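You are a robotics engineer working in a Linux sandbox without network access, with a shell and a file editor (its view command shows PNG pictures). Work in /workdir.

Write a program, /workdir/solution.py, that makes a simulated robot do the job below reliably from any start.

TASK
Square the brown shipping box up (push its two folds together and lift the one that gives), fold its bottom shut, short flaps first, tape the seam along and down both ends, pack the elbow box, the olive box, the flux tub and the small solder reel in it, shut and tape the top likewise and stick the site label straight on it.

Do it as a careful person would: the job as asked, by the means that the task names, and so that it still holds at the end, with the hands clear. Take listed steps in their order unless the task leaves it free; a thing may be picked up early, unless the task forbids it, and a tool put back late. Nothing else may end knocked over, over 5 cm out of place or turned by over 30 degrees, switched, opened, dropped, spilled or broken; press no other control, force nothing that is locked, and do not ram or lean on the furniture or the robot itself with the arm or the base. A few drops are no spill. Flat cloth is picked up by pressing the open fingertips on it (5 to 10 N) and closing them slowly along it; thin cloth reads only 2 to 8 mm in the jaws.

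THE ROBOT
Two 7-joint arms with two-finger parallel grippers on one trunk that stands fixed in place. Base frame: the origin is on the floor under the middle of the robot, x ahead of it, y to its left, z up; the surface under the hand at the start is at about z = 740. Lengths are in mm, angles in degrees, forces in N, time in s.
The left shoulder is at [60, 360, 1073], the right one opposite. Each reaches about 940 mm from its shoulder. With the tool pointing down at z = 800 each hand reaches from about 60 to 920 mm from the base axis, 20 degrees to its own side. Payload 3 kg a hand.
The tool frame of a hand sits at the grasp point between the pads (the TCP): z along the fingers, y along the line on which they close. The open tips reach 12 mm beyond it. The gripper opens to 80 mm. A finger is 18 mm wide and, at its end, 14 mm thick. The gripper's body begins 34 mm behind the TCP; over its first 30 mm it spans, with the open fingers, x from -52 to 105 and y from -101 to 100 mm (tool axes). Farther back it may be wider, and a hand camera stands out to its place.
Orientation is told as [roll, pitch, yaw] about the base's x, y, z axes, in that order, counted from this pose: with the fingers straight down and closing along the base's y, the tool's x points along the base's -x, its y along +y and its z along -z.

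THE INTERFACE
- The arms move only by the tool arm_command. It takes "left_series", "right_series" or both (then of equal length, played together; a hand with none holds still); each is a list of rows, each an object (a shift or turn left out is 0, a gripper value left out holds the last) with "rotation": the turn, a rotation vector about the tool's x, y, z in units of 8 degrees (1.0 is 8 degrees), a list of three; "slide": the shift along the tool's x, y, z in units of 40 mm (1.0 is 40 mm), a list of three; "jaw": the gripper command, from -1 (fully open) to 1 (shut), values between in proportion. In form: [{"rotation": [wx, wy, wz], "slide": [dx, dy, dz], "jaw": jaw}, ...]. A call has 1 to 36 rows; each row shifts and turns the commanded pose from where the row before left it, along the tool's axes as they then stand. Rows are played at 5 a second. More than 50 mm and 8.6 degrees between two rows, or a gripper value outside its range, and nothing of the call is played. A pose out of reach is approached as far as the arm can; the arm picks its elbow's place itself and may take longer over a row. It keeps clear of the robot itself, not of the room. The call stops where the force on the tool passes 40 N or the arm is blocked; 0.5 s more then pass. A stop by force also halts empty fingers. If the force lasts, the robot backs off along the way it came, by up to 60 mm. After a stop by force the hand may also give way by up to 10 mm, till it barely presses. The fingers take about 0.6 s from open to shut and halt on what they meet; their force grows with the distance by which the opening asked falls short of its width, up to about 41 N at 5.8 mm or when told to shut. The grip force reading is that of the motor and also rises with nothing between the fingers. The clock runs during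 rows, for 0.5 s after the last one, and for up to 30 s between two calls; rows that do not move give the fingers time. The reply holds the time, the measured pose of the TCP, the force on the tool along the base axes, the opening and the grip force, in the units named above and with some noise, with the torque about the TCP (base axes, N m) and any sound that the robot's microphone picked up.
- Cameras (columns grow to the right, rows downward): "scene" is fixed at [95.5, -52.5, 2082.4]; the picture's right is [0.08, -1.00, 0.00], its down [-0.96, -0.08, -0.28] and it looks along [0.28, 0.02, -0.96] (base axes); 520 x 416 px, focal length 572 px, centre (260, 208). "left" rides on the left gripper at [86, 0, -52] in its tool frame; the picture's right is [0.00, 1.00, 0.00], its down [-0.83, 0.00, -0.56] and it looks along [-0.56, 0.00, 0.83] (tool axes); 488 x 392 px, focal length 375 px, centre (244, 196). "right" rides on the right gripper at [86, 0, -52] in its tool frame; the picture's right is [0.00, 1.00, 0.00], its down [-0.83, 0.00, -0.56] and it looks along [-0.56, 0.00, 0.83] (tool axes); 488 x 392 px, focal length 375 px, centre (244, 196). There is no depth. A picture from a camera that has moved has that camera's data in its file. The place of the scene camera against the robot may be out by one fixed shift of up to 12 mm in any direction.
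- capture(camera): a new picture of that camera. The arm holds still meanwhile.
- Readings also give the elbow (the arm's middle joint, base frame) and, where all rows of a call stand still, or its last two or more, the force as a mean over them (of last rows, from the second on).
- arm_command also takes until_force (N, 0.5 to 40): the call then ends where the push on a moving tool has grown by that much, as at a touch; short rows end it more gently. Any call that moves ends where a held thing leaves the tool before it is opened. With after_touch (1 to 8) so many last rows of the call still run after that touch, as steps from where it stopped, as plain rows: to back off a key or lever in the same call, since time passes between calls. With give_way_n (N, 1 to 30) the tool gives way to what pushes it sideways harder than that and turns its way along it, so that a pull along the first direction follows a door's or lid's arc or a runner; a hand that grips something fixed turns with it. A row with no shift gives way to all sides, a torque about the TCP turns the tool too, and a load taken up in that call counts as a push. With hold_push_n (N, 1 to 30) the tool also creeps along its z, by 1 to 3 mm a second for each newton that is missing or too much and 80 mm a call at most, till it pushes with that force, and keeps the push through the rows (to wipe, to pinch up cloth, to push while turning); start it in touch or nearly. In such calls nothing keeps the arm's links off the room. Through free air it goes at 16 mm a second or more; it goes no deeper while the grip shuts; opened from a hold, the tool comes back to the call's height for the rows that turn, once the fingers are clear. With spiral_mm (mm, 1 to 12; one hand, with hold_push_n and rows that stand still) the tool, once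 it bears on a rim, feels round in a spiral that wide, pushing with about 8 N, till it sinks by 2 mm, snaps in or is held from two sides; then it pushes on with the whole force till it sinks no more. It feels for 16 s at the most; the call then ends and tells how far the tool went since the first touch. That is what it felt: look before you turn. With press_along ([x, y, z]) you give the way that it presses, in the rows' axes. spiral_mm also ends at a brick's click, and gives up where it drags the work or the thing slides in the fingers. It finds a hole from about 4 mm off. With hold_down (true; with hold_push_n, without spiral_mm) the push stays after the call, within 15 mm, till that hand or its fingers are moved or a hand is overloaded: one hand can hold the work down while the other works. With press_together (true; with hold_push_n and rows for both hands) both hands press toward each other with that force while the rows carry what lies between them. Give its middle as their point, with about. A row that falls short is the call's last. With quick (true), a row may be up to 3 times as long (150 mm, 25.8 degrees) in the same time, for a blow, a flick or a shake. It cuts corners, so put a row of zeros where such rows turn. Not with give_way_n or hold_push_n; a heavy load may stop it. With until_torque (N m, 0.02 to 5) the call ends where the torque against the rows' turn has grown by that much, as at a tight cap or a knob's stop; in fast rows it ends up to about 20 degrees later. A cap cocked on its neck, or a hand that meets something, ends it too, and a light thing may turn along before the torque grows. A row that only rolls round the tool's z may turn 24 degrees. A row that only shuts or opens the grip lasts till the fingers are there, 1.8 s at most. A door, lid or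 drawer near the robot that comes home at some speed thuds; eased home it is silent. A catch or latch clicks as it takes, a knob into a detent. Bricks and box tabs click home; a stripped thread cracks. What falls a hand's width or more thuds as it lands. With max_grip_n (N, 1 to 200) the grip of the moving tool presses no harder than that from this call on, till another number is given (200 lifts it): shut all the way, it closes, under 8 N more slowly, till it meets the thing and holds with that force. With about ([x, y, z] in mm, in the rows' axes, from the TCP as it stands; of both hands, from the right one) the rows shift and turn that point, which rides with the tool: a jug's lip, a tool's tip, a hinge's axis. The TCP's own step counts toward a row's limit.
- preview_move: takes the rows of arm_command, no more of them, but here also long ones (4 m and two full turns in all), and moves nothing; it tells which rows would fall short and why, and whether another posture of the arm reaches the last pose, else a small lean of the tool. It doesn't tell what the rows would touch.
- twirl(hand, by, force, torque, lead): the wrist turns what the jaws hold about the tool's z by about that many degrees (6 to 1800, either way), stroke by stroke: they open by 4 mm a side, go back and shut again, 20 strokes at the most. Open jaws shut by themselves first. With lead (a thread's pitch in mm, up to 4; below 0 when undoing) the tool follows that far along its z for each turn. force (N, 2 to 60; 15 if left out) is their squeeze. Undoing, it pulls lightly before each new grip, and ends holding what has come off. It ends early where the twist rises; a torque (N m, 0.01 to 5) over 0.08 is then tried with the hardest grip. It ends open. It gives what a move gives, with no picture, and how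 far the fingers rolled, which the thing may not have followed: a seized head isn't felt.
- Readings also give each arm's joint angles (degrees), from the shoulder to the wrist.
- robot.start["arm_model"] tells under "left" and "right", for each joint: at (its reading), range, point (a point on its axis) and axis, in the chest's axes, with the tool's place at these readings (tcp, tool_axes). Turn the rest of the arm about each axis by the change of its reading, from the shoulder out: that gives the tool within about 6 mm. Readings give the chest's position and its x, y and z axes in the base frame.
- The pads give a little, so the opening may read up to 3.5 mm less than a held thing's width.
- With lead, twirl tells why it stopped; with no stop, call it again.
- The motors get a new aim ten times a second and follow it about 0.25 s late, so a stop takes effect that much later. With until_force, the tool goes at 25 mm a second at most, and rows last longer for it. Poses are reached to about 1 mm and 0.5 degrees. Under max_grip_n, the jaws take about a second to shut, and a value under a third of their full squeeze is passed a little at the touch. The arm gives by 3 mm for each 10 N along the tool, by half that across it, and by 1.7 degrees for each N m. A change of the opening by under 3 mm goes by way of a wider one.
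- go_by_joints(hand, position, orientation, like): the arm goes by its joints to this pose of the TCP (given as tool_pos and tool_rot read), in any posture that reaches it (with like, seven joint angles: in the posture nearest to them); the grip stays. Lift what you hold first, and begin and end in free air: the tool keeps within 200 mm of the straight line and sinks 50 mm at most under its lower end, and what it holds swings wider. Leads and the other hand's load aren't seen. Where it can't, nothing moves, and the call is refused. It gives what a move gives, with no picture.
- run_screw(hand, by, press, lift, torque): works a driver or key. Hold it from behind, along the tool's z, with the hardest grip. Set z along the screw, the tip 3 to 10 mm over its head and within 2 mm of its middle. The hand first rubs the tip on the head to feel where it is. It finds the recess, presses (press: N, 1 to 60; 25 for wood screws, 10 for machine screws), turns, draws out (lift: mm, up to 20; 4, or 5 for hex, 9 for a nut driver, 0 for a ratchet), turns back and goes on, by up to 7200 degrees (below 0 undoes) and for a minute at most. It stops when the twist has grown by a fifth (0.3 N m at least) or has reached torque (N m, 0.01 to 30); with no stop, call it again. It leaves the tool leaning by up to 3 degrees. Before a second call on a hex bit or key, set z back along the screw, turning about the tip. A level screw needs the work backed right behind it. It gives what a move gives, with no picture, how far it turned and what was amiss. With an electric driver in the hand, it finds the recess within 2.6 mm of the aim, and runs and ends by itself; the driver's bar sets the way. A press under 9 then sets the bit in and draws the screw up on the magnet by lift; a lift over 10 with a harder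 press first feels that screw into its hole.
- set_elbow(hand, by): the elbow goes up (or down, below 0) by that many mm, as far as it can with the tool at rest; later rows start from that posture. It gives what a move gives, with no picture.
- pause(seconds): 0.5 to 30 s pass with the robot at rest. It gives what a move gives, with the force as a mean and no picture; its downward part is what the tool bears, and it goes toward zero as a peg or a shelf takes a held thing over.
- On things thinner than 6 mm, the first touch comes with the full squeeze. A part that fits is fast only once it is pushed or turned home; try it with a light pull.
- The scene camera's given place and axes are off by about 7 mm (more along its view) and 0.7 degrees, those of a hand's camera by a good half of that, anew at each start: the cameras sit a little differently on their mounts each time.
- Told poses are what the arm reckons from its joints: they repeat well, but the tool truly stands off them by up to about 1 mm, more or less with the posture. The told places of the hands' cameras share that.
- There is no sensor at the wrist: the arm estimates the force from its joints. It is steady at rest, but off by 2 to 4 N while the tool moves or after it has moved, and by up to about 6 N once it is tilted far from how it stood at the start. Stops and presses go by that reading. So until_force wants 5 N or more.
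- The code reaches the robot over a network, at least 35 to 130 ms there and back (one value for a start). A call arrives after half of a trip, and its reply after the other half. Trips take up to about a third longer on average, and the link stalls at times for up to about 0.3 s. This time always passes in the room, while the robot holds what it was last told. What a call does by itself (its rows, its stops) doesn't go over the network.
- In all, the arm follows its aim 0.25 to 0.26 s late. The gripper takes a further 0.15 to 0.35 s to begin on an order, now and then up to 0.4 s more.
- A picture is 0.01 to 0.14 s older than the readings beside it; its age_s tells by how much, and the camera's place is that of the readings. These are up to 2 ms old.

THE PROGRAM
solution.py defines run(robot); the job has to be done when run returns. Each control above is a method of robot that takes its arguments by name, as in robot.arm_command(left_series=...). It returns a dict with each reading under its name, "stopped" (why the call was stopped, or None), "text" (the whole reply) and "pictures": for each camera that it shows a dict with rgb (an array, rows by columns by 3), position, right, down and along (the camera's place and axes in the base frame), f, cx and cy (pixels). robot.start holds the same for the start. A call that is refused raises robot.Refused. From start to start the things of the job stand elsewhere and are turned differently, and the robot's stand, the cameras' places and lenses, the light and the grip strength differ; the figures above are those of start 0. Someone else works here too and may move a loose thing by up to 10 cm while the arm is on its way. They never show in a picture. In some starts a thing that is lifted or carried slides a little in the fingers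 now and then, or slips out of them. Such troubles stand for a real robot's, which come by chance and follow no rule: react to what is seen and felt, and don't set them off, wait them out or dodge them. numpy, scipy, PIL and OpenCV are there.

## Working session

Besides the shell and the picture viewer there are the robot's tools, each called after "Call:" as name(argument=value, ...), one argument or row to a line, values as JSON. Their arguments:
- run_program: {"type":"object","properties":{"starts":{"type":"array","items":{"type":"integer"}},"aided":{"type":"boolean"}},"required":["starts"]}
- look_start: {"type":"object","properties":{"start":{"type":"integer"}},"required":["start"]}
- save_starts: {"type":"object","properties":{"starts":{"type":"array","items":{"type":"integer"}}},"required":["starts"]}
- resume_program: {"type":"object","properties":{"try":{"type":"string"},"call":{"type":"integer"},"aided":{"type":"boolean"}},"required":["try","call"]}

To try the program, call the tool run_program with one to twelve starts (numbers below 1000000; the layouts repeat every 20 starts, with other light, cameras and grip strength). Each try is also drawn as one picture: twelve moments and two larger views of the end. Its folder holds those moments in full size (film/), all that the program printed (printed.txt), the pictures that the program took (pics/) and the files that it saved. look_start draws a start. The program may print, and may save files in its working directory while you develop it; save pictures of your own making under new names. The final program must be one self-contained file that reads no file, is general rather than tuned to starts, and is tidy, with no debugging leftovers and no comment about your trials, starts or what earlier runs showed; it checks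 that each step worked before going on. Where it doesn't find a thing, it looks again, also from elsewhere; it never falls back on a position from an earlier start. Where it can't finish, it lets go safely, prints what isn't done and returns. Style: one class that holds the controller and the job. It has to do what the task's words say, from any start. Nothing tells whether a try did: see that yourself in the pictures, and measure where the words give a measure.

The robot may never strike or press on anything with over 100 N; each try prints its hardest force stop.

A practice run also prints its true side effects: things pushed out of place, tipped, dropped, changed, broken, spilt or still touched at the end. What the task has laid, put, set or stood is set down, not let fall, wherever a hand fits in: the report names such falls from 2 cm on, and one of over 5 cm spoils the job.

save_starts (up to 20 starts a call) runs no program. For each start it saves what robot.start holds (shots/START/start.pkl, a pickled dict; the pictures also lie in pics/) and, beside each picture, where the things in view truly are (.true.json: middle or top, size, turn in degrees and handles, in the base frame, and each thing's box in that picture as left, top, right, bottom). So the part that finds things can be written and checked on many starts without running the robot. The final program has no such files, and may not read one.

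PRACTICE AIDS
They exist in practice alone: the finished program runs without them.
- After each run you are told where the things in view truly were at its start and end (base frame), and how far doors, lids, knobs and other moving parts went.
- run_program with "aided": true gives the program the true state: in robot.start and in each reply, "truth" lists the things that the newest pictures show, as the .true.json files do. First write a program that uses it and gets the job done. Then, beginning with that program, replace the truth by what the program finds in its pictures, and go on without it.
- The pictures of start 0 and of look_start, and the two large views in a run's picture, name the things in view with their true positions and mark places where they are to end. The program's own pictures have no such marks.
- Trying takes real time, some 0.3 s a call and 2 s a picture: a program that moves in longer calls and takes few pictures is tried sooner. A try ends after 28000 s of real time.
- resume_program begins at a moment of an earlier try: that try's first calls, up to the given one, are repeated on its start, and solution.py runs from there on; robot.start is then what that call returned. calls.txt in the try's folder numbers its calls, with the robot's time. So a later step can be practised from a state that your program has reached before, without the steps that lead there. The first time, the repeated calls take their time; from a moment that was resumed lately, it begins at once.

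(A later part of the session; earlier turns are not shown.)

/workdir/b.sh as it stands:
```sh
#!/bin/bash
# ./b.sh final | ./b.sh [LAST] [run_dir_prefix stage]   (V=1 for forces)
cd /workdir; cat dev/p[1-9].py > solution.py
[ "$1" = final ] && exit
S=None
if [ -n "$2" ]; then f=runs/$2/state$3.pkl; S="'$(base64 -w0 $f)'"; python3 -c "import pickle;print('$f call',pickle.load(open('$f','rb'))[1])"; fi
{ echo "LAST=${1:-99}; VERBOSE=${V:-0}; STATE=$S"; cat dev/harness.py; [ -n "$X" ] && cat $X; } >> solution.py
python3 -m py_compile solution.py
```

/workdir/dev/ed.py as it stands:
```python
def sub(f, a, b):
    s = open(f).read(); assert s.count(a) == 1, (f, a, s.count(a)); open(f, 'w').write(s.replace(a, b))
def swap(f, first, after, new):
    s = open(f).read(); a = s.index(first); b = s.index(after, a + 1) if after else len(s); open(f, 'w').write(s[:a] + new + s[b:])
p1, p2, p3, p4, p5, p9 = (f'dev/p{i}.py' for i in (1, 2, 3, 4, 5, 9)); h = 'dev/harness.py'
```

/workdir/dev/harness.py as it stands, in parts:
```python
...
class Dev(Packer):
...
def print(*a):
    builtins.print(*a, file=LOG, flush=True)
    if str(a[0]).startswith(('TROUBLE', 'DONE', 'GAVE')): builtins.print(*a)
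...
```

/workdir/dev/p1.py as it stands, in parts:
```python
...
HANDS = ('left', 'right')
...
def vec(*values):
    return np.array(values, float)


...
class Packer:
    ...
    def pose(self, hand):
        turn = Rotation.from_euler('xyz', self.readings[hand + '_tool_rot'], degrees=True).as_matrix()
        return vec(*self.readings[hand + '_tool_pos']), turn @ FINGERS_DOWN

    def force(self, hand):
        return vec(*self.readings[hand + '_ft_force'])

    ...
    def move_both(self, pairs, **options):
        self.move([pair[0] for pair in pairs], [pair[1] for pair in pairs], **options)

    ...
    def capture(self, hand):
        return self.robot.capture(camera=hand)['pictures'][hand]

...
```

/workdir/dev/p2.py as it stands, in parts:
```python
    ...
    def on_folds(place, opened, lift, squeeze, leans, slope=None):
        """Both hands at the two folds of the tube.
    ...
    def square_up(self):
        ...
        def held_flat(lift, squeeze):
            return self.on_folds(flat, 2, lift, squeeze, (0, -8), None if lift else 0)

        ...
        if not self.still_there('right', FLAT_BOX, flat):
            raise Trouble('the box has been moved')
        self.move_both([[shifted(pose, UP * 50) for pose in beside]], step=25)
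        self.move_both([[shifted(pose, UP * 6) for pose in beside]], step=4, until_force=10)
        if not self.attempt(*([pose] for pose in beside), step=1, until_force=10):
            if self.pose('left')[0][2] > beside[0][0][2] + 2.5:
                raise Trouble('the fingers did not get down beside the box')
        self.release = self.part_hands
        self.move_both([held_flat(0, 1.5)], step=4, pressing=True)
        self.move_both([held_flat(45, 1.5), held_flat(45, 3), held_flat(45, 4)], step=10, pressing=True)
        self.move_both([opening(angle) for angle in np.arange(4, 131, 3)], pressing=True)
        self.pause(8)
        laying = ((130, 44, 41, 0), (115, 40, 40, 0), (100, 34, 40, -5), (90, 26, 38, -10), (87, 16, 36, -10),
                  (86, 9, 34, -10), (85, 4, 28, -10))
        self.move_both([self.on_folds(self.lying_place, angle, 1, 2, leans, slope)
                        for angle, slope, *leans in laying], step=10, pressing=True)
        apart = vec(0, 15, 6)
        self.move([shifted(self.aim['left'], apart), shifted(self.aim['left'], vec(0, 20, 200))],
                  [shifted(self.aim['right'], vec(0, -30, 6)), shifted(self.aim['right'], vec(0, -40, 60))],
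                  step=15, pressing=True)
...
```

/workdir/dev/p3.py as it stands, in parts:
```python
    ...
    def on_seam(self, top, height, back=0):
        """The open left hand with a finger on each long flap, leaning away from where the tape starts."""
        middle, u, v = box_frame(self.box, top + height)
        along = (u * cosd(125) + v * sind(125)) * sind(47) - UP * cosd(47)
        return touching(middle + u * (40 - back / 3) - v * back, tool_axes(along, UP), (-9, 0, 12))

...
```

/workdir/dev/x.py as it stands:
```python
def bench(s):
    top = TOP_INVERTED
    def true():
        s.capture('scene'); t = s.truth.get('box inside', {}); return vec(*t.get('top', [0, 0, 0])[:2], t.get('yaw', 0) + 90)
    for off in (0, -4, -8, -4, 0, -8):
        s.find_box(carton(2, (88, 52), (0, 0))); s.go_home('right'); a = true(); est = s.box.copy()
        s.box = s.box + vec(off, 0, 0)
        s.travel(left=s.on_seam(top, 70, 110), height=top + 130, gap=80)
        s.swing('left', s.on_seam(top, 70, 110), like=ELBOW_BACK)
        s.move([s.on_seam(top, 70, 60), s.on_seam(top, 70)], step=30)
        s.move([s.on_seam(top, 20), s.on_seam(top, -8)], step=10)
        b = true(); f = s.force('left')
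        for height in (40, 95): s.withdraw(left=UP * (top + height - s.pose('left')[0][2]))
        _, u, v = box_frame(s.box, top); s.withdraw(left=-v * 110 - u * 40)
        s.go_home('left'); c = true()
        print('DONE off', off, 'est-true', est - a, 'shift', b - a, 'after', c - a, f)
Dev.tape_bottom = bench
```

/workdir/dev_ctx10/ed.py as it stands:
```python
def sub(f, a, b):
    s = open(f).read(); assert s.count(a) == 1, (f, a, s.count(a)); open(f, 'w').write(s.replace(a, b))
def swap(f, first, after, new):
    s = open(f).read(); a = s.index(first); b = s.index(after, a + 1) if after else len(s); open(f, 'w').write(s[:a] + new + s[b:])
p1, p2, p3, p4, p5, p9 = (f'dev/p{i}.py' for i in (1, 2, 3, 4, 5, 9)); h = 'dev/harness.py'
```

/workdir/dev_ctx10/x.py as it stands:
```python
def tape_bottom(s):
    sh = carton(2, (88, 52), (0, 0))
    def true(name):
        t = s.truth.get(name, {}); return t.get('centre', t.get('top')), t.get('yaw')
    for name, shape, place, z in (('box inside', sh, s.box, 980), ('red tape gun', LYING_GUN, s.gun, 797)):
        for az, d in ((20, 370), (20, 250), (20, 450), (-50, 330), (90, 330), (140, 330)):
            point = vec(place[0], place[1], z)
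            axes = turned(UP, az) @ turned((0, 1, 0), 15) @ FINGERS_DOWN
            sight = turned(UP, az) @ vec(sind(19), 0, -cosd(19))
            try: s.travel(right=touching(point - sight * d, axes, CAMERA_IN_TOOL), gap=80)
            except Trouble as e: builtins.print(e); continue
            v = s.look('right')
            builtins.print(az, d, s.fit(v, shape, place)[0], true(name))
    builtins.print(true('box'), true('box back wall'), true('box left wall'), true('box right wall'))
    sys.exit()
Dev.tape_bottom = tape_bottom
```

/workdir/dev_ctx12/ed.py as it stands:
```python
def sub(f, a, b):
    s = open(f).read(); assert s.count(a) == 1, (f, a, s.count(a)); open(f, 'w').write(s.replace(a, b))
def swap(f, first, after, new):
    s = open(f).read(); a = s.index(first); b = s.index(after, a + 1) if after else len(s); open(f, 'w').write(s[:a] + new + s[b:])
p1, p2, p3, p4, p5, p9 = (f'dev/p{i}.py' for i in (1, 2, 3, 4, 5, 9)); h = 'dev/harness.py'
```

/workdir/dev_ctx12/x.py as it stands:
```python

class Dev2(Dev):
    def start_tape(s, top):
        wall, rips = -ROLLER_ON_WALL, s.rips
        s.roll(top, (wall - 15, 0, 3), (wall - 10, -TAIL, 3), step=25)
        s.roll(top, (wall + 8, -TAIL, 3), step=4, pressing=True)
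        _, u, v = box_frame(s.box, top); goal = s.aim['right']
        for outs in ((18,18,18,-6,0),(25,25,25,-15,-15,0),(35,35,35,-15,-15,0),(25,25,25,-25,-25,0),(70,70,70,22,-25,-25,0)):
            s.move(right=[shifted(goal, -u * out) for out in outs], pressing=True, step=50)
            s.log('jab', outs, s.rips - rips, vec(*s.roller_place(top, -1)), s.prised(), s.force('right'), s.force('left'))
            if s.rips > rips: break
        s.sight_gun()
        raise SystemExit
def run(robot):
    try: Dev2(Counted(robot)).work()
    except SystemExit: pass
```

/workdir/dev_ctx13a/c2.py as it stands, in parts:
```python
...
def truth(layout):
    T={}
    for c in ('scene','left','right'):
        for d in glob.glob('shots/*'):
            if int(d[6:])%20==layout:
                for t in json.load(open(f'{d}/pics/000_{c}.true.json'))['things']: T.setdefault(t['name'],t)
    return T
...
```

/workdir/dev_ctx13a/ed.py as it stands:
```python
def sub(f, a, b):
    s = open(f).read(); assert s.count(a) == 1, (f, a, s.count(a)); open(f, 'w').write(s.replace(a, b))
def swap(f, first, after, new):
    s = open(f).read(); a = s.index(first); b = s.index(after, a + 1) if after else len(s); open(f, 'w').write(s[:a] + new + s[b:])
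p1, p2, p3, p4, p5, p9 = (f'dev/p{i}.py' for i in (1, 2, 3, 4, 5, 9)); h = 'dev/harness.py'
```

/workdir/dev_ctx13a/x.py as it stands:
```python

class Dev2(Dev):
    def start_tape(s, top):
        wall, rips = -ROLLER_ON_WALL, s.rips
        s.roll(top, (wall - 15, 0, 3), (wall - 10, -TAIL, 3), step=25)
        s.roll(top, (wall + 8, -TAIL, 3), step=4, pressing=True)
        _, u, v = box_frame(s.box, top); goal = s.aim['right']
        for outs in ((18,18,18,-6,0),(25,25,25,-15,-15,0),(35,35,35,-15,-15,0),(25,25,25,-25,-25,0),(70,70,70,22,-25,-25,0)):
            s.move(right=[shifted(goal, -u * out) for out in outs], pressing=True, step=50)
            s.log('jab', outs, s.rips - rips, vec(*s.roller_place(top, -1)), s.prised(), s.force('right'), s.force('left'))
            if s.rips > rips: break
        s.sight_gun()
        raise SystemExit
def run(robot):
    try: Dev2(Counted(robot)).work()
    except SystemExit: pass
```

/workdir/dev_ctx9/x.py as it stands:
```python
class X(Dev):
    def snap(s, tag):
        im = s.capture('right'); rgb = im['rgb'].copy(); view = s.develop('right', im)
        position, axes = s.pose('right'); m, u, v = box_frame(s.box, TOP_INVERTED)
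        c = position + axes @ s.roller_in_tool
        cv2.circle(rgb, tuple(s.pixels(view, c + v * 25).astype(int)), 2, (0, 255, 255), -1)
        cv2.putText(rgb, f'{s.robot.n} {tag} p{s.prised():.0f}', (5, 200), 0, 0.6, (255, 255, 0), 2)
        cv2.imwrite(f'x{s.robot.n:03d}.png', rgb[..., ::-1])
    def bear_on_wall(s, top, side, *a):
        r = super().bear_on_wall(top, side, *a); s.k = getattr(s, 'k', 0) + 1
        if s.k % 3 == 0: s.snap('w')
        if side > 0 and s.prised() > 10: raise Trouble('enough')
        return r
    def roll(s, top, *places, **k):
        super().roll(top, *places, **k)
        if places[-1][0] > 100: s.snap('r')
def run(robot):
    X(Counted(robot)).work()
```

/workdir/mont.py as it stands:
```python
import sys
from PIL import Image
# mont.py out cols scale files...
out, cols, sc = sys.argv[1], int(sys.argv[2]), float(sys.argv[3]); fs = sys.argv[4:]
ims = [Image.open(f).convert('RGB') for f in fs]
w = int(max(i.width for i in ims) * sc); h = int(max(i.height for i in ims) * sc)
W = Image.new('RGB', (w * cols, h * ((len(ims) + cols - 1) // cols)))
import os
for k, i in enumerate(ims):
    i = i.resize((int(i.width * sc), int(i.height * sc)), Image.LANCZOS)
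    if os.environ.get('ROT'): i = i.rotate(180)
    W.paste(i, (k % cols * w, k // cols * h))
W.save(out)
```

Call:
resume_program(
  try="123_start168",
  call=83,
  aided=true,
)

```text
start 168: the program ran to its end; ended at 416 s after 88 calls; force stops 0; side effects: none; picture: runs/126_start168/film.png
truly, at the start (base frame, mm): elbow box middle [491.0, 230.0, 764.0], turned -85.0 degrees; brown shipping box inside top [433.0, -124.0, 828.0], turned -80.0 degrees; olive box middle [411.0, 125.0, 760.0], turned -85.0 degrees; flux tub middle [501.0, 131.0, 764.0], turned -85.0 degrees; small solder reel middle [401.0, 227.0, 759.0], turned -85.0 degrees; site label middle [628.0, 160.0, 815.0], turned -104.0 degrees; brown shipping box back top flap middle [600.0, -267.0, 752.0], turned to 0.0 degrees (shut 90.0, open 0.0); brown shipping box back wall middle [507.0, -283.0, 752.0], turned to 178.0 degrees (shut 90.0, open 0.0); label feeder middle [653.0, 154.0, 777.0], turned -104.0 degrees; brown shipping box front top flap middle [570.0, -99.0, 742.0], turned to 0.0 degrees (shut 90.0, open 0.0); brown shipping box left top flap middle [560.0, -66.0, 749.0], turned to 0.0 degrees (shut 90.0, open 0.0); brown shipping box left wall middle [471.0, -81.0, 749.0], turned to 2.0 degrees (shut 90.0, open 0.0); order tray middle [451.0, 181.0, 746.0], turned -85.0 degrees; brown shipping box back bottom flap middle [415.0, -300.0, 752.0], turned to 0.0 degrees (shut 90.0, open 0.0); brown shipping box front bottom flap middle [385.0, -132.0, 742.0], turned to 0.0 degrees (shut 90.0, open 0.0); brown shipping box left bottom flap middle [383.0, -97.0, 749.0], turned to 0.0 degrees (shut 90.0, open 0.0)
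truly, at the end (base frame, mm): brown shipping box middle [399.0, -148.0, 876.0], turned -99.0 degrees; elbow box middle [491.0, 230.0, 764.0], turned -85.0 degrees; brown shipping box inside top [485.0, -161.0, 921.0], turned -99.0 degrees; olive box middle [411.0, 125.0, 760.0], turned -85.0 degrees; flux tub middle [501.0, 131.0, 764.0], turned -85.0 degrees; small solder reel middle [401.0, 227.0, 759.0], turned -85.0 degrees; site label middle [628.0, 160.0, 815.0], turned -104.0 degrees; brown shipping box right bottom flap middle [473.0, -241.0, 922.0], turned to 91.5 degrees (shut 90.0, open 0.0); brown shipping box right wall middle [466.0, -284.0, 876.0], turned to 88.8 degrees (shut 90.0, open 0.0); red tape gun middle [474.0, -532.0, 769.0], turned -25.0 degrees; brown shipping box back bottom flap middle [536.0, -173.0, 953.0], turned to 53.3 degrees (shut 90.0, open 0.0); brown shipping box front bottom flap middle [433.0, -154.0, 953.0], turned to 53.2 degrees (shut 90.0, open 0.0); brown shipping box right top flap middle [466.0, -284.0, 787.0], turned to -0.0 degrees (shut 90.0, open 0.0); order tray middle [451.0, 181.0, 746.0], turned -85.0 degrees; brown shipping box back wall middle [570.0, -178.0, 876.0], turned to 91.2 degrees (shut 90.0, open 0.0); brown shipping box left wall middle [503.0, -43.0, 876.0], turned to 88.8 degrees (shut 90.0, open 0.0)
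truly, parts that move: brown shipping box back top flap turns from 90 (shut) to 0 (open) degrees: 0 at the start, -1 to 1.4 on the way, 1.3 at the end; brown shipping box back wall turns from 90 (shut) to 0 (open) degrees: 178 at the start, 88.2 to 178 on the way, 91.2 at the end; brown shipping box front top flap turns from 90 (shut) to 0 (open) degrees: 0 at the start, 0 to 3.4 on the way, 1.4 at the end; brown shipping box left top flap turns from 90 (shut) to 0 (open) degrees: 0 at the start, 0 to 0 on the way, 0 at the end; brown shipping box left wall turns from 90 (shut) to 0 (open) degrees: 2 at the start, 2 to 91.8 on the way, 88.8 at the end; brown shipping box back bottom flap turns from 90 (shut) to 0 (open) degrees: 0 at the start, 0 to 90.4 on the way, 53.3 at the end; brown shipping box front bottom flap turns from 90 (shut) to 0 (open) degrees: 0 at the start, 0 to 90.5 on the way, 53.2 at the end; brown shipping box left bottom flap turns from 90 (shut) to 0 (open) degrees: 0 at the start, 0 to 156.1 on the way, 94.4 at the end
DONE off 0 est-true [2.6 2.5 0.3] shift [-14.  -4.  -1.] after [-12.  -3.  -2.] [ 0.8  4.3 28.9]
DONE off -4 est-true [1.6 0.2 0. ] shift [-3.  1.  0.] after [1. 1. 0.] [ 0.7  1.4 19.5]
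DONE off -8 est-true [ 4.2 -0.4 -0.3] shift [-3.  0.  0.] after [ 2.  0. -1.] [ 0.1  4.1 23.4]
DONE off -4 est-true [ 3.2 -0.3 -0.3] shift [-4.  1.  0.] after [ 0.  0. -1.] [ 1.2  2.  19.7]
DONE off 0 est-true [ 3.5 -1.2  0.2] shift [-3.  1.  0.] after [2. 1. 0.] [ 0.   1.7 20.4]
DONE off -8 est-true [ 3.  -1.6  0.1] shift [-3.  1.  0.] after [ 1.  1. -1.] [-0.6  3.  21.8]
DONE
```

```bash
cd /workdir && sed -i 's/for off in (0, -4, -8, -4, 0, -8)/for off in (-5,)/' dev/x.py && X=dev/x.py ./b.sh 4 123_start168 4
```

```text
runs/123_start168/state4.pkl call 83
```

Call:
resume_program(
  try="123_start168",
  call=83,
  aided=true,
)

```text
start 168: the program ran to its end; ended at 253 s after 14 calls; force stops 0; side effects: none; picture: runs/127_start168/film.png
truly, at the start (base frame, mm): elbow box middle [491.0, 230.0, 764.0], turned -85.0 degrees; brown shipping box inside top [433.0, -124.0, 828.0], turned -80.0 degrees; olive box middle [411.0, 125.0, 760.0], turned -85.0 degrees; flux tub middle [501.0, 131.0, 764.0], turned -85.0 degrees; small solder reel middle [401.0, 227.0, 759.0], turned -85.0 degrees; site label middle [628.0, 160.0, 815.0], turned -104.0 degrees; brown shipping box back top flap middle [600.0, -267.0, 752.0], turned to 0.0 degrees (shut 90.0, open 0.0); brown shipping box back wall middle [507.0, -283.0, 752.0], turned to 178.0 degrees (shut 90.0, open 0.0); label feeder middle [653.0, 154.0, 777.0], turned -104.0 degrees; brown shipping box front top flap middle [570.0, -99.0, 742.0], turned to 0.0 degrees (shut 90.0, open 0.0); brown shipping box left top flap middle [560.0, -66.0, 749.0], turned to 0.0 degrees (shut 90.0, open 0.0); brown shipping box left wall middle [471.0, -81.0, 749.0], turned to 2.0 degrees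 (shut 90.0, open 0.0); order tray middle [451.0, 181.0, 746.0], turned -85.0 degrees; brown shipping box back bottom flap middle [415.0, -300.0, 752.0], turned to 0.0 degrees (shut 90.0, open 0.0); brown shipping box front bottom flap middle [385.0, -132.0, 742.0], turned to 0.0 degrees (shut 90.0, open 0.0); brown shipping box left bottom flap middle [383.0, -97.0, 749.0], turned to 0.0 degrees (shut 90.0, open 0.0)
truly, at the end (base frame, mm): brown shipping box middle [406.0, -152.0, 876.0], turned -95.0 degrees; elbow box middle [491.0, 230.0, 764.0], turned -85.0 degrees; brown shipping box inside top [493.0, -160.0, 921.0], turned -95.0 degrees; olive box middle [411.0, 125.0, 760.0], turned -85.0 degrees; flux tub middle [501.0, 131.0, 764.0], turned -85.0 degrees; small solder reel middle [401.0, 227.0, 759.0], turned -85.0 degrees; site label middle [628.0, 160.0, 815.0], turned -104.0 degrees; brown shipping box right bottom flap middle [485.0, -236.0, 922.0], turned to 91.5 degrees (shut 90.0, open 0.0); brown shipping box right wall middle [483.0, -279.0, 876.0], turned to 91.3 degrees (shut 90.0, open 0.0); red tape gun middle [474.0, -532.0, 769.0], turned -25.0 degrees; brown shipping box front bottom flap middle [440.0, -155.0, 954.0], turned to 51.6 degrees (shut 90.0, open 0.0); brown shipping box back bottom flap middle [546.0, -160.0, 953.0], turned to 52.8 degrees (shut 90.0, open 0.0); brown shipping box right top flap middle [483.0, -279.0, 787.0], turned to -0.0 degrees (shut 90.0, open 0.0); order tray middle [451.0, 181.0, 746.0], turned -85.0 degrees; brown shipping box left wall middle [504.0, -36.0, 876.0], turned to 91.3 degrees (shut 90.0, open 0.0); brown shipping box left bottom flap middle [501.0, -79.0, 920.0], turned to 94.8 degrees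 (shut 90.0, open 0.0)
truly, parts that move: brown shipping box back top flap turns from 90 (shut) to 0 (open) degrees: 0 at the start, -0.5 to 1 on the way, 1 at the end; brown shipping box back wall turns from 90 (shut) to 0 (open) degrees: 178 at the start, 88.5 to 178 on the way, 88.7 at the end; brown shipping box front top flap turns from 90 (shut) to 0 (open) degrees: 0 at the start, 0 to 2.4 on the way, 1.1 at the end; brown shipping box left top flap turns from 90 (shut) to 0 (open) degrees: 0 at the start, 0 to 0 on the way, 0 at the end; brown shipping box left wall turns from 90 (shut) to 0 (open) degrees: 2 at the start, 2 to 91.5 on the way, 91.3 at the end; brown shipping box back bottom flap turns from 90 (shut) to 0 (open) degrees: 0 at the start, 0 to 90.4 on the way, 52.8 at the end; brown shipping box front bottom flap turns from 90 (shut) to 0 (open) degrees: 0 at the start, 0 to 90.3 on the way, 51.6 at the end; brown shipping box left bottom flap turns from 90 (shut) to 0 (open) degrees: 0 at the start, 0 to 94.9 on the way, 94.8 at the end
DONE off -5 est-true [3.3 1.4 0.3] shift [-3.  0.  0.] after [ 2.  1. -1.] [ 1.1  2.5 19.2]
DONE
```

```bash
cd /workdir && python3 - <<'EOF'
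exec(open('dev/ed.py').read())
sub(p3, "middle + u * (40 - back / 3) - v * back,", "middle + u * (40 - back / 3) - v * (back + 4),")
EOF
sed -n '/== 1 /,/== 2 /p' runs/123_start169/log.txt | cut -c1-170; ls runs/123_start169/pics/*.png | xargs -n1 basename | sed -n 12,26p | tr '\n' ' '
```

```text
== 1 square the box up (call 19)
[22] found box [ 445.5 -166.7   -0.7] 0
[24] found tape gun [ 466.4 -487.3   -0.4] 0
[32] found tape gun [ 467.1 -519.4   -1.1] 0
[34 make_room:761] STOP stopped in row 7 (right hand): touch [ 451.1  299.3 1151.1] [ 445.7 -167.2  766.1]
[38] found box [ 445.4 -175.5   -0.7] 0
[40 still_there:1657] still match 0.71 gain 0.01 [-5.   1.5  0.1]
[53] found box [ 447.  -172.3   -0.4] 1
TROUBLE [53] the box does not look as it should square_up:814 expect_box:608
[56 swing:1640] swing left [-46. -44.  42. 135.  28.  81. -17.] [  3. -30.   4. 137.   2.  73.   6.]
[58 swing:1640] swing right [ -5. -27. -13. 133.  -6.  73. -14.] [ -5. -27. -13. 133.  -6.  73. -14.]
[61] found box [ 445.  -172.6   -1.2] 0
[63] found tape gun [ 467.3 -519.3   -0.9] 0
[65] found box [ 444.8 -172.4   -1.2] 0
[67 still_there:1657] still match 0.71 gain 0.01 [-4.6  0.9  0.3]
[80] found box [ 488.6 -182.    -0.3] 0
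== 2 turn its bottom up (call 80)
021_left.png 024_left.png 028_right.png 031_right.png 042_right.png 050_right.png 053_right.png 071_right.png 080_right.png 083_right.png 085_right.png 088_right.png 105_right.png 107_right.png 124_right.png 
```

```bash
cd /workdir && d=runs/123_start169; python3 mont.py v/a.png 4 1 $d/pics/050_right.png $d/pics/053_right.png $d/pics/071_right.png $d/pics/088_right.png; sed -n 40,53p $d/calls.txt | tr '\n' ';'; ls $d/film
```

```text
40 90.0 s capture;41 91.4 s arm_command;42 94.4 s arm_command;43 96.4 s arm_command;44 97.4 s arm_command;45 99.5 s arm_command;46 107.4 s arm_command;47 109.4 s arm_command;48 118.0 s pause;49 123.2 s arm_command;50 127.0 s arm_command;51 131.0 s arm_command;52 135.0 s arm_command;53 135.1 s capture;00_0s.png
01_41s.png
02_85s.png
03_118s.png
04_174s.png
05_247s.png
06_371s.png
07_518s.png
08_715s.png
09_842s.png
10_988s.png
11_1111s.png
```

View /workdir/v/a.png

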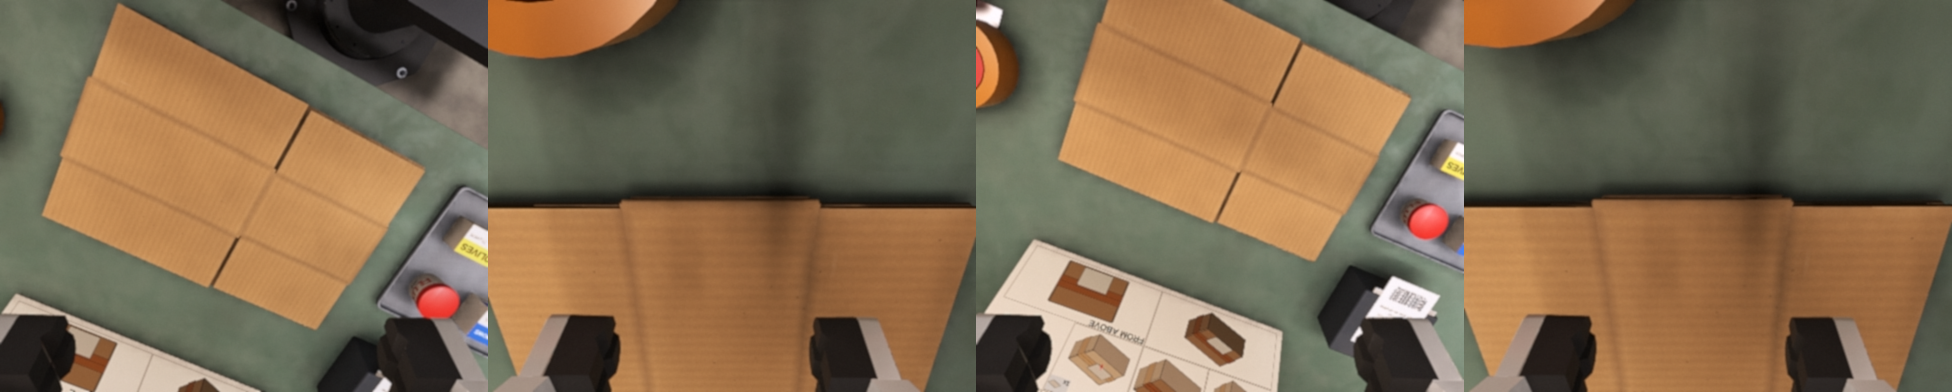

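```bash
cd /workdir && grep -H TROUBLE runs/09[5-9]_*/log.txt runs/10[0-9]_*/log.txt runs/123_*/log.txt | grep -v "slipped" | sed -E 's/log.txt:TROUBLE \[[0-9]+\]//; s/:[0-9]+//g; s/runs\///' | cut -c1-150; grep -l "== 1 " runs/09[5-9]_*/log.txt runs/10[0-9]_*/log.txt runs/123_*/log.txt | wc -l
```

```text
096_start111/ the olive box was not found survey find_item find find
096_start111/ the olive box was not found survey find_item find find
096_start111/ the olive box was not found survey find_item find find
096_start111/ the olive box was not found survey find_item find find
096_start117/ a pose was out of reach square_up
096_start117/ a pose was out of reach square_up
096_start117/ the box has been moved square_up
096_start117/ the box has been moved square_up
100_start111/ the tape does not stick tape_bottom tape run_tape start_tape
100_start117/ not found: label survey
100_start128/ the tape does not stick tape_bottom tape run_tape start_tape
100_start128/ the tape does not stick tape_bottom tape run_tape start_tape
100_start128/ the tape does not stick tape_bottom tape run_tape start_tape
100_start128/ no tape was laid along the seam tape_bottom tape run_tape tape_seam
100_start133/ the tape does not stick tape_bottom tape run_tape start_tape
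100_start139/ the label was not found survey align_cameras find_label find find
102_start128/ the tape does not stick tape_bottom tape run_tape start_tape
102_start128/ stopped in row 13 (right hand): the force on the tool passed its limit at 55 N (the readings are from after th let_go break_off_taping p
102_start128/ a pose was out of reach tape_bottom tape run_tape
102_start128/ the tape gun was missed tape_bottom tape take_gun grip_gun
102_start128/ stopped in row 10 (right hand): the force on the tool passed its limit at 40 N (the readings are from after th tape_bottom tape take_gun
105_start111/ the roller does not bear on the wall tape_bottom tape run_tape start_tape stick_on_wall bear_on_wall bear_on_wall
105_start111/ stopped in row 13 (right hand): the force on the tool passed its limit at 44 N (the readings are from after th let_go break_off_taping p
108_start148/ the label was not found survey align_cameras find_label find find
109_start0/ the left hand found no way: it found no way there; nothing moved square_up go_home unwind swing swing
109_start151/ the tape does not stick tape_bottom tape run_tape start_tape
109_start151/ the tape gun was not found tape_top tape take_gun ready_gun find_gun find find
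109_start151/ the tape gun was not found tape_top tape take_gun ready_gun find_gun find find
109_start151/ the tape gun was not found tape_top tape take_gun ready_gun find_gun find find
109_start158/ the tape gun was not found tape_top tape take_gun ready_gun find_gun find find
109_start158/ the tape gun was not found tape_top tape take_gun ready_gun find_gun find find
109_start158/ the tape gun was not found tape_top tape take_gun ready_gun find_gun find find
109_start158/ the tape gun was not found tape_top tape take_gun ready_gun find_gun find find
109_start160/ the olive box was missed pack pick
109_start160/ the olive box was missed pack pick
109_start160/ the olive box was missed pack pick
109_start162/ a pose was out of reach tape_top tape run_tape tape_seam
123_start168/ the tape does not stick tape_bottom tape run_tape start_tape
123_start168/ a pose was out of reach quarter_turn
123_start168/ a pose was out of reach quarter_turn
123_start168/ a pose was out of reach quarter_turn
123_start168/ a pose was out of reach quarter_turn
123_start169/ the box does not look as it should square_up expect_box
123_start173/ the tape does not stick tape_bottom tape run_tape start_tape
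123_start174/ stopped in row 11 (right hand): the force on the tool passed its limit at 40 N (the readings are from after th tape_bottom tape take_gun
123_start174/ stopped in row 11 (right hand): the force on the tool passed its limit at 40 N (the readings are from after th tape_bottom tape take_gun
123_start174/ stopped in row 11 (right hand): the force on the tool passed its limit at 40 N (the readings are from after th tape_bottom tape take_gun
57
```

```bash
cd /workdir && cat > dev/x.py <<'EOF'
def sq(s):
    flat = vec(445.4, -175.5, -0.7)
    held = lambda lift, q: s.on_folds(flat, 2, lift, q, (0, -8), None if lift else 0)
    s.aim = {h: p for h, p in zip(HANDS, held(0, -6))}
    print('DONE', s.pose('left')[0] - s.aim['left'][0], s.pose('right')[0] - s.aim['right'][0], s.force('left'), s.force('right'))
    for lift, q in ((0, -1), (0, 1.5), (8, 1.5), (45, 1.5), (45, 4)):
        s.move_both([held(lift, q)], step=4, pressing=True); s.capture('scene')
        print('DONE', lift, q, s.pose('left')[0] - s.aim['left'][0], s.pose('right')[0] - s.aim['right'][0], s.force('left'), s.force('right'), [(k[4:], v.get('centre')) for k, v in s.truth.items() if 'wall' in k])
Dev.square_up = sq
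EOF
X=dev/x.py ./b.sh 1 123_start169 1
```

```text
runs/123_start169/state1.pkl call 19
```

Call:
resume_program(
  try="123_start169",
  call=43,
  aided=true,
)

```text
start 169: the program ran to its end; ended at 104 s after 10 calls; force stops 0; side effects: order box is still touched; order box back is still touched; order box left is still touched; picture: runs/128_start169/film.png
truly, at the start (base frame, mm): elbow box middle [450.0, 225.0, 764.0], turned -90.0 degrees; brown shipping box inside top [400.0, -85.0, 828.0], turned -90.0 degrees; olive box middle [360.0, 128.0, 760.0], turned -90.0 degrees; flux tub middle [450.0, 125.0, 764.0], turned -90.0 degrees; small solder reel middle [360.0, 230.0, 759.0], turned -90.0 degrees; site label middle [589.0, 140.0, 815.0], turned -90.0 degrees; shipping box leaflet middle [815.0, -170.0, 873.0], turned -90.0 degrees; brown shipping box back top flap middle [539.0, -255.0, 752.0], turned to 0.0 degrees (shut 90.0, open 0.0); brown shipping box front top flap middle [539.0, -85.0, 742.0], turned to 0.0 degrees (shut 90.0, open 0.0); brown shipping box left top flap middle [535.0, -50.0, 749.0], turned to 0.0 degrees (shut 90.0, open 0.0); label feeder middle [615.0, 140.0, 777.0], turned -90.0 degrees; brown shipping box back wall middle [445.0, -255.0, 752.0], turned to 178.0 degrees (shut 90.0, open 0.0); order tray middle [405.0, 180.0, 746.0], turned -90.0 degrees; brown shipping box left wall middle [445.0, -50.0, 749.0], turned to 2.0 degrees (shut 90.0, open 0.0); brown shipping box back bottom flap middle [351.0, -255.0, 752.0], turned to 0.0 degrees (shut 90.0, open 0.0); brown shipping box front bottom flap middle [351.0, -85.0, 742.0], turned to 0.0 degrees (shut 90.0, open 0.0)
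truly, at the end (base frame, mm): elbow box middle [450.0, 225.0, 764.0], turned -90.0 degrees; brown shipping box inside top [403.0, -90.0, 874.0], turned -91.0 degrees; site label middle [589.0, 140.0, 815.0], turned -90.0 degrees; brown shipping box right wall middle [445.0, -295.0, 788.0], turned to 2.0 degrees (shut 90.0, open 0.0); brown shipping box left wall middle [447.0, -54.0, 795.0], turned to 2.0 degrees (shut 90.0, open 0.0); brown shipping box back wall middle [445.0, -259.0, 795.0], turned to 178.0 degrees (shut 90.0, open 0.0); brown shipping box right bottom flap middle [355.0, -293.0, 788.0], turned to -0.0 degrees (shut 90.0, open 0.0); brown shipping box left top flap middle [537.0, -55.0, 794.0], turned to 0.0 degrees (shut 90.0, open 0.0); brown shipping box left bottom flap middle [357.0, -53.0, 795.0], turned to 0.0 degrees (shut 90.0, open 0.0); brown shipping box right top flap middle [535.0, -295.0, 787.0], turned to -0.0 degrees (shut 90.0, open 0.0); red tape gun middle [465.0, -521.0, 769.0], turned -1.0 degrees; brown shipping box back bottom flap middle [351.0, -258.0, 796.0], turned to 0.0 degrees (shut 90.0, open 0.0); order tray middle [405.0, 180.0, 746.0], turned -90.0 degrees; brown shipping box front top flap middle [541.0, -90.0, 787.0], turned to 0.0 degrees (shut 90.0, open 0.0); brown shipping box back top flap middle [539.0, -260.0, 795.0], turned to 0.0 degrees (shut 90.0, open 0.0); brown shipping box front bottom flap middle [353.0, -88.0, 788.0], turned to 0.0 degrees (shut 90.0, open 0.0)
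truly, parts that move: brown shipping box back top flap turns from 90 (shut) to 0 (open) degrees: 0 at the start, 0 to 0 on the way, 0 at the end; brown shipping box front top flap turns from 90 (shut) to 0 (open) degrees: 0 at the start, 0 to 0 on the way, 0 at the end; brown shipping box left top flap turns from 90 (shut) to 0 (open) degrees: 0 at the start, 0 to 0 on the way, 0 at the end; brown shipping box back wall turns from 90 (shut) to 0 (open) degrees: 178 at the start, 178 to 178 on the way, 178 at the end; brown shipping box left wall turns from 90 (shut) to 0 (open) degrees: 2 at the start, 2 to 2 on the way, 2 at the end; brown shipping box back bottom flap turns from 90 (shut) to 0 (open) degrees: 0 at the start, 0 to 0 on the way, 0 at the end; brown shipping box front bottom flap turns from 90 (shut) to 0 (open) degrees: 0 at the start, 0 to 0 on the way, 0 at the end; brown shipping box left bottom flap turns from 90 (shut) to 0 (open) degrees: 0 at the start, 0 to 0 on the way, 0 at the end
DONE [ 0.  -0.1 -0.1] [-0.1  0.2 -0.6] [-2.8  2.3 -2.2] [ 0.8 -1.7  0.6]
DONE 0 -1 [-0.  -0.  -0.4] [-0.3 -0.3 -0.8] [-2.3  2.2 -0.9] [ 1.  -2.4 -0.2] [('left wall', [446.0, -57.0, 749.0]), ('back wall', [445.0, -262.0, 752.0])]
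DONE 0 1.5 [ 0.1  0.8 -0.1] [-0.2 -0.6 -0.8] [-1.   5.4 -1.3] [-0.4 -4.7 -0.3] [('left wall', [447.0, -55.0, 749.0]), ('back wall', [445.0, -260.0, 752.0])]
DONE 8 1.5 [ 0.4  0.5 -0.7] [-0.3 -0.8 -0.4] [-1.9  4.3 -3.4] [-1.3 -4.  -0.7] [('left wall', [447.0, -55.0, 758.0]), ('back wall', [445.0, -260.0, 759.0])]
DONE 45 1.5 [ 0.3  1.1 -0.6] [-0.5 -0.5 -0.5] [-2.3  5.1 -2.7] [ 0.  -4.2 -2.6] [('left wall', [447.0, -55.0, 795.0]), ('back wall', [445.0, -260.0, 796.0])]
DONE 45 4 [ 0.6  3.6 -1.3] [-0.6 -2.5 -0.9] [-1.8 10.8 -3. ] [  0.4 -11.   -2.1] [('left wall', [447.0, -54.0, 795.0]), ('back wall', [445.0, -259.0, 795.0])]
DONE
```

```bash
cd /workdir && cat > dev/x.py <<'EOF'
def sq(s):
    flat = vec(445.4, -175.5, -0.7); s.lying_place = vec(490, -180, 0)
    held = lambda lift, q: s.on_folds(flat, 2, lift, q, (0, -8), None if lift else 0)
    def opening(angle):
        place = flat + (s.lying_place - flat) * np.clip((angle - 25) / 55, 0, 1)
        leans = (max(np.interp(angle, (20, 80), (0, 22)), 1.05 * angle - 95), np.interp(angle, (20, 60, 100), (-8, 8, 0)))
        return s.on_folds(place, angle, np.interp(angle, (10, 45, 80, 100), (45, 25, 20, 2)), np.interp(angle, (60, 100), (4, 1)), leans)
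    s.aim = {h: p for h, p in zip(HANDS, held(0, -6))}
    s.move_both([held(0, 1.5)], step=4, pressing=True)
    s.move_both([held(45, 1.5), held(45, 3), held(45, 4)], step=10, pressing=True)
    for a in (4, 7, 10, 13, 16, 19, 22, 28):
        s.move_both([opening(a)], pressing=True); s.capture('scene')
        print('DONE', a, s.pose('left')[0] - s.aim['left'][0], s.pose('right')[0] - s.aim['right'][0], s.force('left'), s.force('right'), [(k[4:], v.get('centre')[2], v.get('now')) for k, v in s.truth.items() if 'wall' in k])
Dev.square_up = sq
EOF
X=dev/x.py ./b.sh 1 123_start169 1
```

```text
runs/123_start169/state1.pkl call 19
```

Call:
resume_program(
  try="123_start169",
  call=43,
  aided=true,
)

```text
start 169: the program ran to its end; ended at 107 s after 18 calls; force stops 0; side effects: none; picture: runs/129_start169/film.png
truly, at the start (base frame, mm): elbow box middle [450.0, 225.0, 764.0], turned -90.0 degrees; brown shipping box inside top [400.0, -85.0, 828.0], turned -90.0 degrees; olive box middle [360.0, 128.0, 760.0], turned -90.0 degrees; flux tub middle [450.0, 125.0, 764.0], turned -90.0 degrees; small solder reel middle [360.0, 230.0, 759.0], turned -90.0 degrees; site label middle [589.0, 140.0, 815.0], turned -90.0 degrees; shipping box leaflet middle [815.0, -170.0, 873.0], turned -90.0 degrees; brown shipping box back top flap middle [539.0, -255.0, 752.0], turned to 0.0 degrees (shut 90.0, open 0.0); brown shipping box front top flap middle [539.0, -85.0, 742.0], turned to 0.0 degrees (shut 90.0, open 0.0); brown shipping box left top flap middle [535.0, -50.0, 749.0], turned to 0.0 degrees (shut 90.0, open 0.0); label feeder middle [615.0, 140.0, 777.0], turned -90.0 degrees; brown shipping box back wall middle [445.0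, -255.0, 752.0], turned to 178.0 degrees (shut 90.0, open 0.0); order tray middle [405.0, 180.0, 746.0], turned -90.0 degrees; brown shipping box left wall middle [445.0, -50.0, 749.0], turned to 2.0 degrees (shut 90.0, open 0.0); brown shipping box back bottom flap middle [351.0, -255.0, 752.0], turned to 0.0 degrees (shut 90.0, open 0.0); brown shipping box front bottom flap middle [351.0, -85.0, 742.0], turned to 0.0 degrees (shut 90.0, open 0.0)
truly, at the end (base frame, mm): brown shipping box middle [446.0, -90.0, 742.0], turned -90.0 degrees; elbow box middle [450.0, 225.0, 764.0], turned -90.0 degrees; brown shipping box inside top [401.0, -90.0, 829.0], turned -90.0 degrees; flux tub middle [450.0, 125.0, 764.0], turned -90.0 degrees; site label middle [589.0, 140.0, 815.0], turned -90.0 degrees; brown shipping box right wall middle [444.0, -295.0, 745.0], turned to 2.0 degrees (shut 90.0, open 0.0); brown shipping box left wall middle [446.0, -55.0, 749.0], turned to 2.0 degrees (shut 90.0, open 0.0); brown shipping box back wall middle [444.0, -260.0, 752.0], turned to 178.0 degrees (shut 90.0, open 0.0); brown shipping box right top flap middle [534.0, -296.0, 745.0], turned to 0.2 degrees (shut 90.0, open 0.0); brown shipping box left top flap middle [536.0, -56.0, 749.0], turned to -0.0 degrees (shut 90.0, open 0.0); brown shipping box right bottom flap middle [354.0, -294.0, 745.0], turned to -0.1 degrees (shut 90.0, open 0.0); brown shipping box left bottom flap middle [356.0, -54.0, 749.0], turned to 0.2 degrees (shut 90.0, open 0.0); red tape gun middle [465.0, -521.0, 769.0], turned -1.0 degrees; brown shipping box back top flap middle [538.0, -261.0, 752.0], turned to 0.0 degrees (shut 90.0, open 0.0); brown shipping box back bottom flap middle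 [351.0, -259.0, 751.0], turned to 0.2 degrees (shut 90.0, open 0.0); brown shipping box front top flap middle [540.0, -91.0, 742.0], turned to 0.4 degrees (shut 90.0, open 0.0)
truly, parts that move: brown shipping box back top flap turns from 90 (shut) to 0 (open) degrees: 0 at the start, 0 to 0 on the way, 0 at the end; brown shipping box front top flap turns from 90 (shut) to 0 (open) degrees: 0 at the start, 0 to 0.4 on the way, 0.4 at the end; brown shipping box left top flap turns from 90 (shut) to 0 (open) degrees: 0 at the start, 0 to 0 on the way, -0 at the end; brown shipping box back wall turns from 90 (shut) to 0 (open) degrees: 178 at the start, 178 to 178 on the way, 178 at the end; brown shipping box left wall turns from 90 (shut) to 0 (open) degrees: 2 at the start, 2 to 2 on the way, 2 at the end; brown shipping box back bottom flap turns from 90 (shut) to 0 (open) degrees: 0 at the start, 0 to 0.2 on the way, 0.2 at the end; brown shipping box front bottom flap turns from 90 (shut) to 0 (open) degrees: 0 at the start, 0 to 0 on the way, 0 at the end; brown shipping box right wall turns from 90 (shut) to 0 (open) degrees: 2 at the start, 2 to 2 on the way, 2 at the end
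DONE 4 [ 0.3  0.4 -0.3] [-0.   0.  -0.6] [-2.2  1.1 -0.5] [ 0.2 -1.  -0.2] [('right wall', 745.0, 2.0), ('left wall', 749.0, 2.0), ('back wall', 752.0, 178.0)]
DONE 7 [ 0.1  0.3 -0. ] [-0.4 -0.4 -0.8] [-2.7  2.  -1.7] [-0.3 -1.  -0.7] [('right wall', 745.0, 2.0), ('left wall', 749.0, 2.0), ('back wall', 752.0, 178.0)]
DONE 10 [0.1 0.4 0.3] [ 0.1 -0.2 -0.5] [-2.7  1.9 -0.9] [-0.1 -0.8 -1.5] [('right wall', 745.0, 2.0), ('left wall', 749.0, 2.0), ('back wall', 752.0, 178.0)]
DONE 13 [ 0.4 -0.3 -0.5] [-0.4  0.2 -1. ] [-3.1  1.3 -1.7] [ 1.7 -0.8 -2. ] [('right wall', 745.0, 2.0), ('left wall', 749.0, 2.0), ('back wall', 752.0, 178.0)]
DONE 16 [0.5 0.3 0.3] [-0.4 -0.4 -1.1] [-1.   2.4 -1.8] [ 0.5 -0.6 -1.7] [('right wall', 745.0, 2.0), ('left wall', 749.0, 2.0), ('back wall', 752.0, 178.0)]
DONE 19 [ 0.7  0.2 -0.3] [-0.3  0.3 -0.7] [-0.7  2.9 -1.1] [ 1.3 -0.7 -0.8] [('right wall', 745.0, 2.0), ('left wall', 749.0, 2.0), ('back wall', 752.0, 178.0)]
DONE 22 [-0.  -0.7  0. ] [ 0.8  0.3 -0.6] [-1.   1.4 -2.2] [0.  0.1 0. ] [('right wall', 745.0, 2.0), ('left wall', 749.0, 2.0), ('back wall', 752.0, 178.0)]
DONE 28 [ 0.3  0.2 -0.2] [ 0.2  0.  -0.6] [-1.4 -0.4 -2. ] [ 0.2 -1.5  0.8] [('right wall', 745.0, 2.0), ('left wall', 749.0, 2.0), ('back wall', 752.0, 178.0)]
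DONE
```

```bash
cd /workdir && python3 - <<'EOF'
exec(open('dev/ed.py').read())
sub(p2, '''        self.move_both([held_flat(0, 1.5)], step=4, pressing=True)
        self.move_both([held_flat(45, 1.5), held_flat(45, 3), held_flat(45, 4)], step=10, pressing=True)
''', '''        self.move_both([held_flat(0, 1.5)], step=4, pressing=True)
        self.move_both([held_flat(*stage) for stage in ((3, 2), (8, 2), (25, 2.5), (45, 3), (45, 4))],
                       step=4, pressing=True)
''')
sub('dev/x.py', "s.move_both([held(45, 1.5), held(45, 3), held(45, 4)], step=10, pressing=True)", "s.move_both([held(*q) for q in ((3, 2), (8, 2), (25, 2.5), (45, 3), (45, 4))], step=4, pressing=True)")
sub('dev/x.py', "(4, 7, 10, 13, 16, 19, 22, 28)", "(4, 10, 16, 22, 28)")
EOF
X=dev/x.py ./b.sh 1 123_start169 1
```

```text
runs/123_start169/state1.pkl call 19
```

Call:
resume_program(
  try="123_start169",
  call=43,
  aided=true,
)

```text
start 169: the program ran to its end; ended at 106 s after 12 calls; force stops 0; side effects: order box is still touched; order box back is still touched; order box left is still touched; picture: runs/130_start169/film.png
truly, at the start (base frame, mm): elbow box middle [450.0, 225.0, 764.0], turned -90.0 degrees; brown shipping box inside top [400.0, -85.0, 828.0], turned -90.0 degrees; olive box middle [360.0, 128.0, 760.0], turned -90.0 degrees; flux tub middle [450.0, 125.0, 764.0], turned -90.0 degrees; small solder reel middle [360.0, 230.0, 759.0], turned -90.0 degrees; site label middle [589.0, 140.0, 815.0], turned -90.0 degrees; shipping box leaflet middle [815.0, -170.0, 873.0], turned -90.0 degrees; brown shipping box back top flap middle [539.0, -255.0, 752.0], turned to 0.0 degrees (shut 90.0, open 0.0); brown shipping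 box front top flap middle [539.0, -85.0, 742.0], turned to 0.0 degrees (shut 90.0, open 0.0); brown shipping box left top flap middle [535.0, -50.0, 749.0], turned to 0.0 degrees (shut 90.0, open 0.0); label feeder middle [615.0, 140.0, 777.0], turned -90.0 degrees; brown shipping box back wall middle [445.0, -255.0, 752.0], turned to 178.0 degrees (shut 90.0, open 0.0); order tray middle [405.0, 180.0, 746.0], turned -90.0 degrees; brown shipping box left wall middle [445.0, -50.0, 749.0], turned to 2.0 degrees (shut 90.0, open 0.0); brown shipping box back bottom flap middle [351.0, -255.0, 752.0], turned to 0.0 degrees (shut 90.0, open 0.0); brown shipping box front bottom flap middle [351.0, -85.0, 742.0], turned to 0.0 degrees (shut 90.0, open 0.0)
truly, at the end (base frame, mm): brown shipping box middle [449.0, -93.0, 799.0], turned -91.0 degrees; elbow box middle [450.0, 225.0, 764.0], turned -90.0 degrees; brown shipping box inside top [405.0, -111.0, 884.0], turned -91.0 degrees; flux tub middle [450.0, 125.0, 764.0], turned -90.0 degrees; site label middle [589.0, 140.0, 815.0], turned -90.0 degrees; brown shipping box left wall middle [450.0, -57.0, 853.0], turned to 29.6 degrees (shut 90.0, open 0.0); brown shipping box right wall middle [448.0, -293.0, 798.0], turned to 29.6 degrees (shut 90.0, open 0.0); brown shipping box left top flap middle [540.0, -58.0, 853.0], turned to 0.0 degrees (shut 90.0, open 0.0); brown shipping box back wall middle [448.0, -256.0, 853.0], turned to 150.4 degrees (shut 90.0, open 0.0); brown shipping box left bottom flap middle [360.0, -56.0, 854.0], turned to 0.0 degrees (shut 90.0, open 0.0); brown shipping box right bottom flap middle [358.0, -292.0, 799.0], turned to -0.0 degrees (shut 90.0, open 0.0); brown shipping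 box right top flap middle [538.0, -293.0, 798.0], turned to -0.0 degrees (shut 90.0, open 0.0); red tape gun middle [465.0, -521.0, 769.0], turned -1.0 degrees; brown shipping box back bottom flap middle [354.0, -256.0, 853.0], turned to 0.0 degrees (shut 90.0, open 0.0); brown shipping box back top flap middle [542.0, -257.0, 853.0], turned to 0.0 degrees (shut 90.0, open 0.0); brown shipping box front top flap middle [543.0, -94.0, 798.0], turned to 0.0 degrees (shut 90.0, open 0.0)
truly, parts that move: brown shipping box back top flap turns from 90 (shut) to 0 (open) degrees: 0 at the start, 0 to 0 on the way, 0 at the end; brown shipping box front top flap turns from 90 (shut) to 0 (open) degrees: 0 at the start, 0 to 0 on the way, 0 at the end; brown shipping box left top flap turns from 90 (shut) to 0 (open) degrees: 0 at the start, 0 to 0 on the way, 0 at the end; brown shipping box back wall turns from 90 (shut) to 0 (open) degrees: 178 at the start, 150.4 to 178 on the way, 150.4 at the end; brown shipping box left wall turns from 90 (shut) to 0 (open) degrees: 2 at the start, 2 to 29.6 on the way, 29.6 at the end; brown shipping box back bottom flap turns from 90 (shut) to 0 (open) degrees: 0 at the start, 0 to 0 on the way, 0 at the end; brown shipping box front bottom flap turns from 90 (shut) to 0 (open) degrees: 0 at the start, 0 to 0 on the way, 0 at the end; brown shipping box right wall turns from 90 (shut) to 0 (open) degrees: 2 at the start, 2 to 29.6 on the way, 29.6 at the end
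DONE 4 [ 1.1  3.5 -1. ] [-0.  -2.6 -1. ] [-3.1  9.9 -2.1] [-0.7 -9.1 -2.2] [('left wall', 798.0, 2.0), ('right wall', 792.0, 2.0), ('back wall', 799.0, 178.0)]
DONE 10 [ 1.1  4.  -1.6] [-0.7 -3.  -1.5] [-2.2 11.1 -2.8] [  1.7 -10.5  -3. ] [('right wall', 802.0, 2.0), ('left wall', 809.0, 2.0), ('back wall', 809.0, 178.0)]
DONE 16 [ 0.7  4.9 -1.4] [-0.5 -3.5 -1.5] [-0.6 13.7 -2.9] [ -0.3 -11.8  -2.9] [('right wall', 808.0, 2.0), ('left wall', 815.0, 2.0), ('back wall', 816.0, 178.0)]
DONE 22 [ 0.5  4.4 -1.6] [-0.5 -3.3 -0.8] [-0.3 11.5 -2.4] [ -0.3 -10.5  -1.2] [('left wall', 839.0, 20.8), ('right wall', 799.0, 20.8), ('back wall', 839.0, 159.2)]
DONE 28 [ 0.9  2.  -0.3] [-0.5 -1.5 -0.9] [-0.8  7.3 -3.2] [-0.9 -4.8 -1.2] [('left wall', 853.0, 29.6), ('right wall', 799.0, 29.6), ('back wall', 853.0, 150.4)]
DONE
```

```bash
cd /workdir && rm -rf dev_ctx15a && cp -r dev dev_ctx15a && ./b.sh
```

```text
(no output)
```

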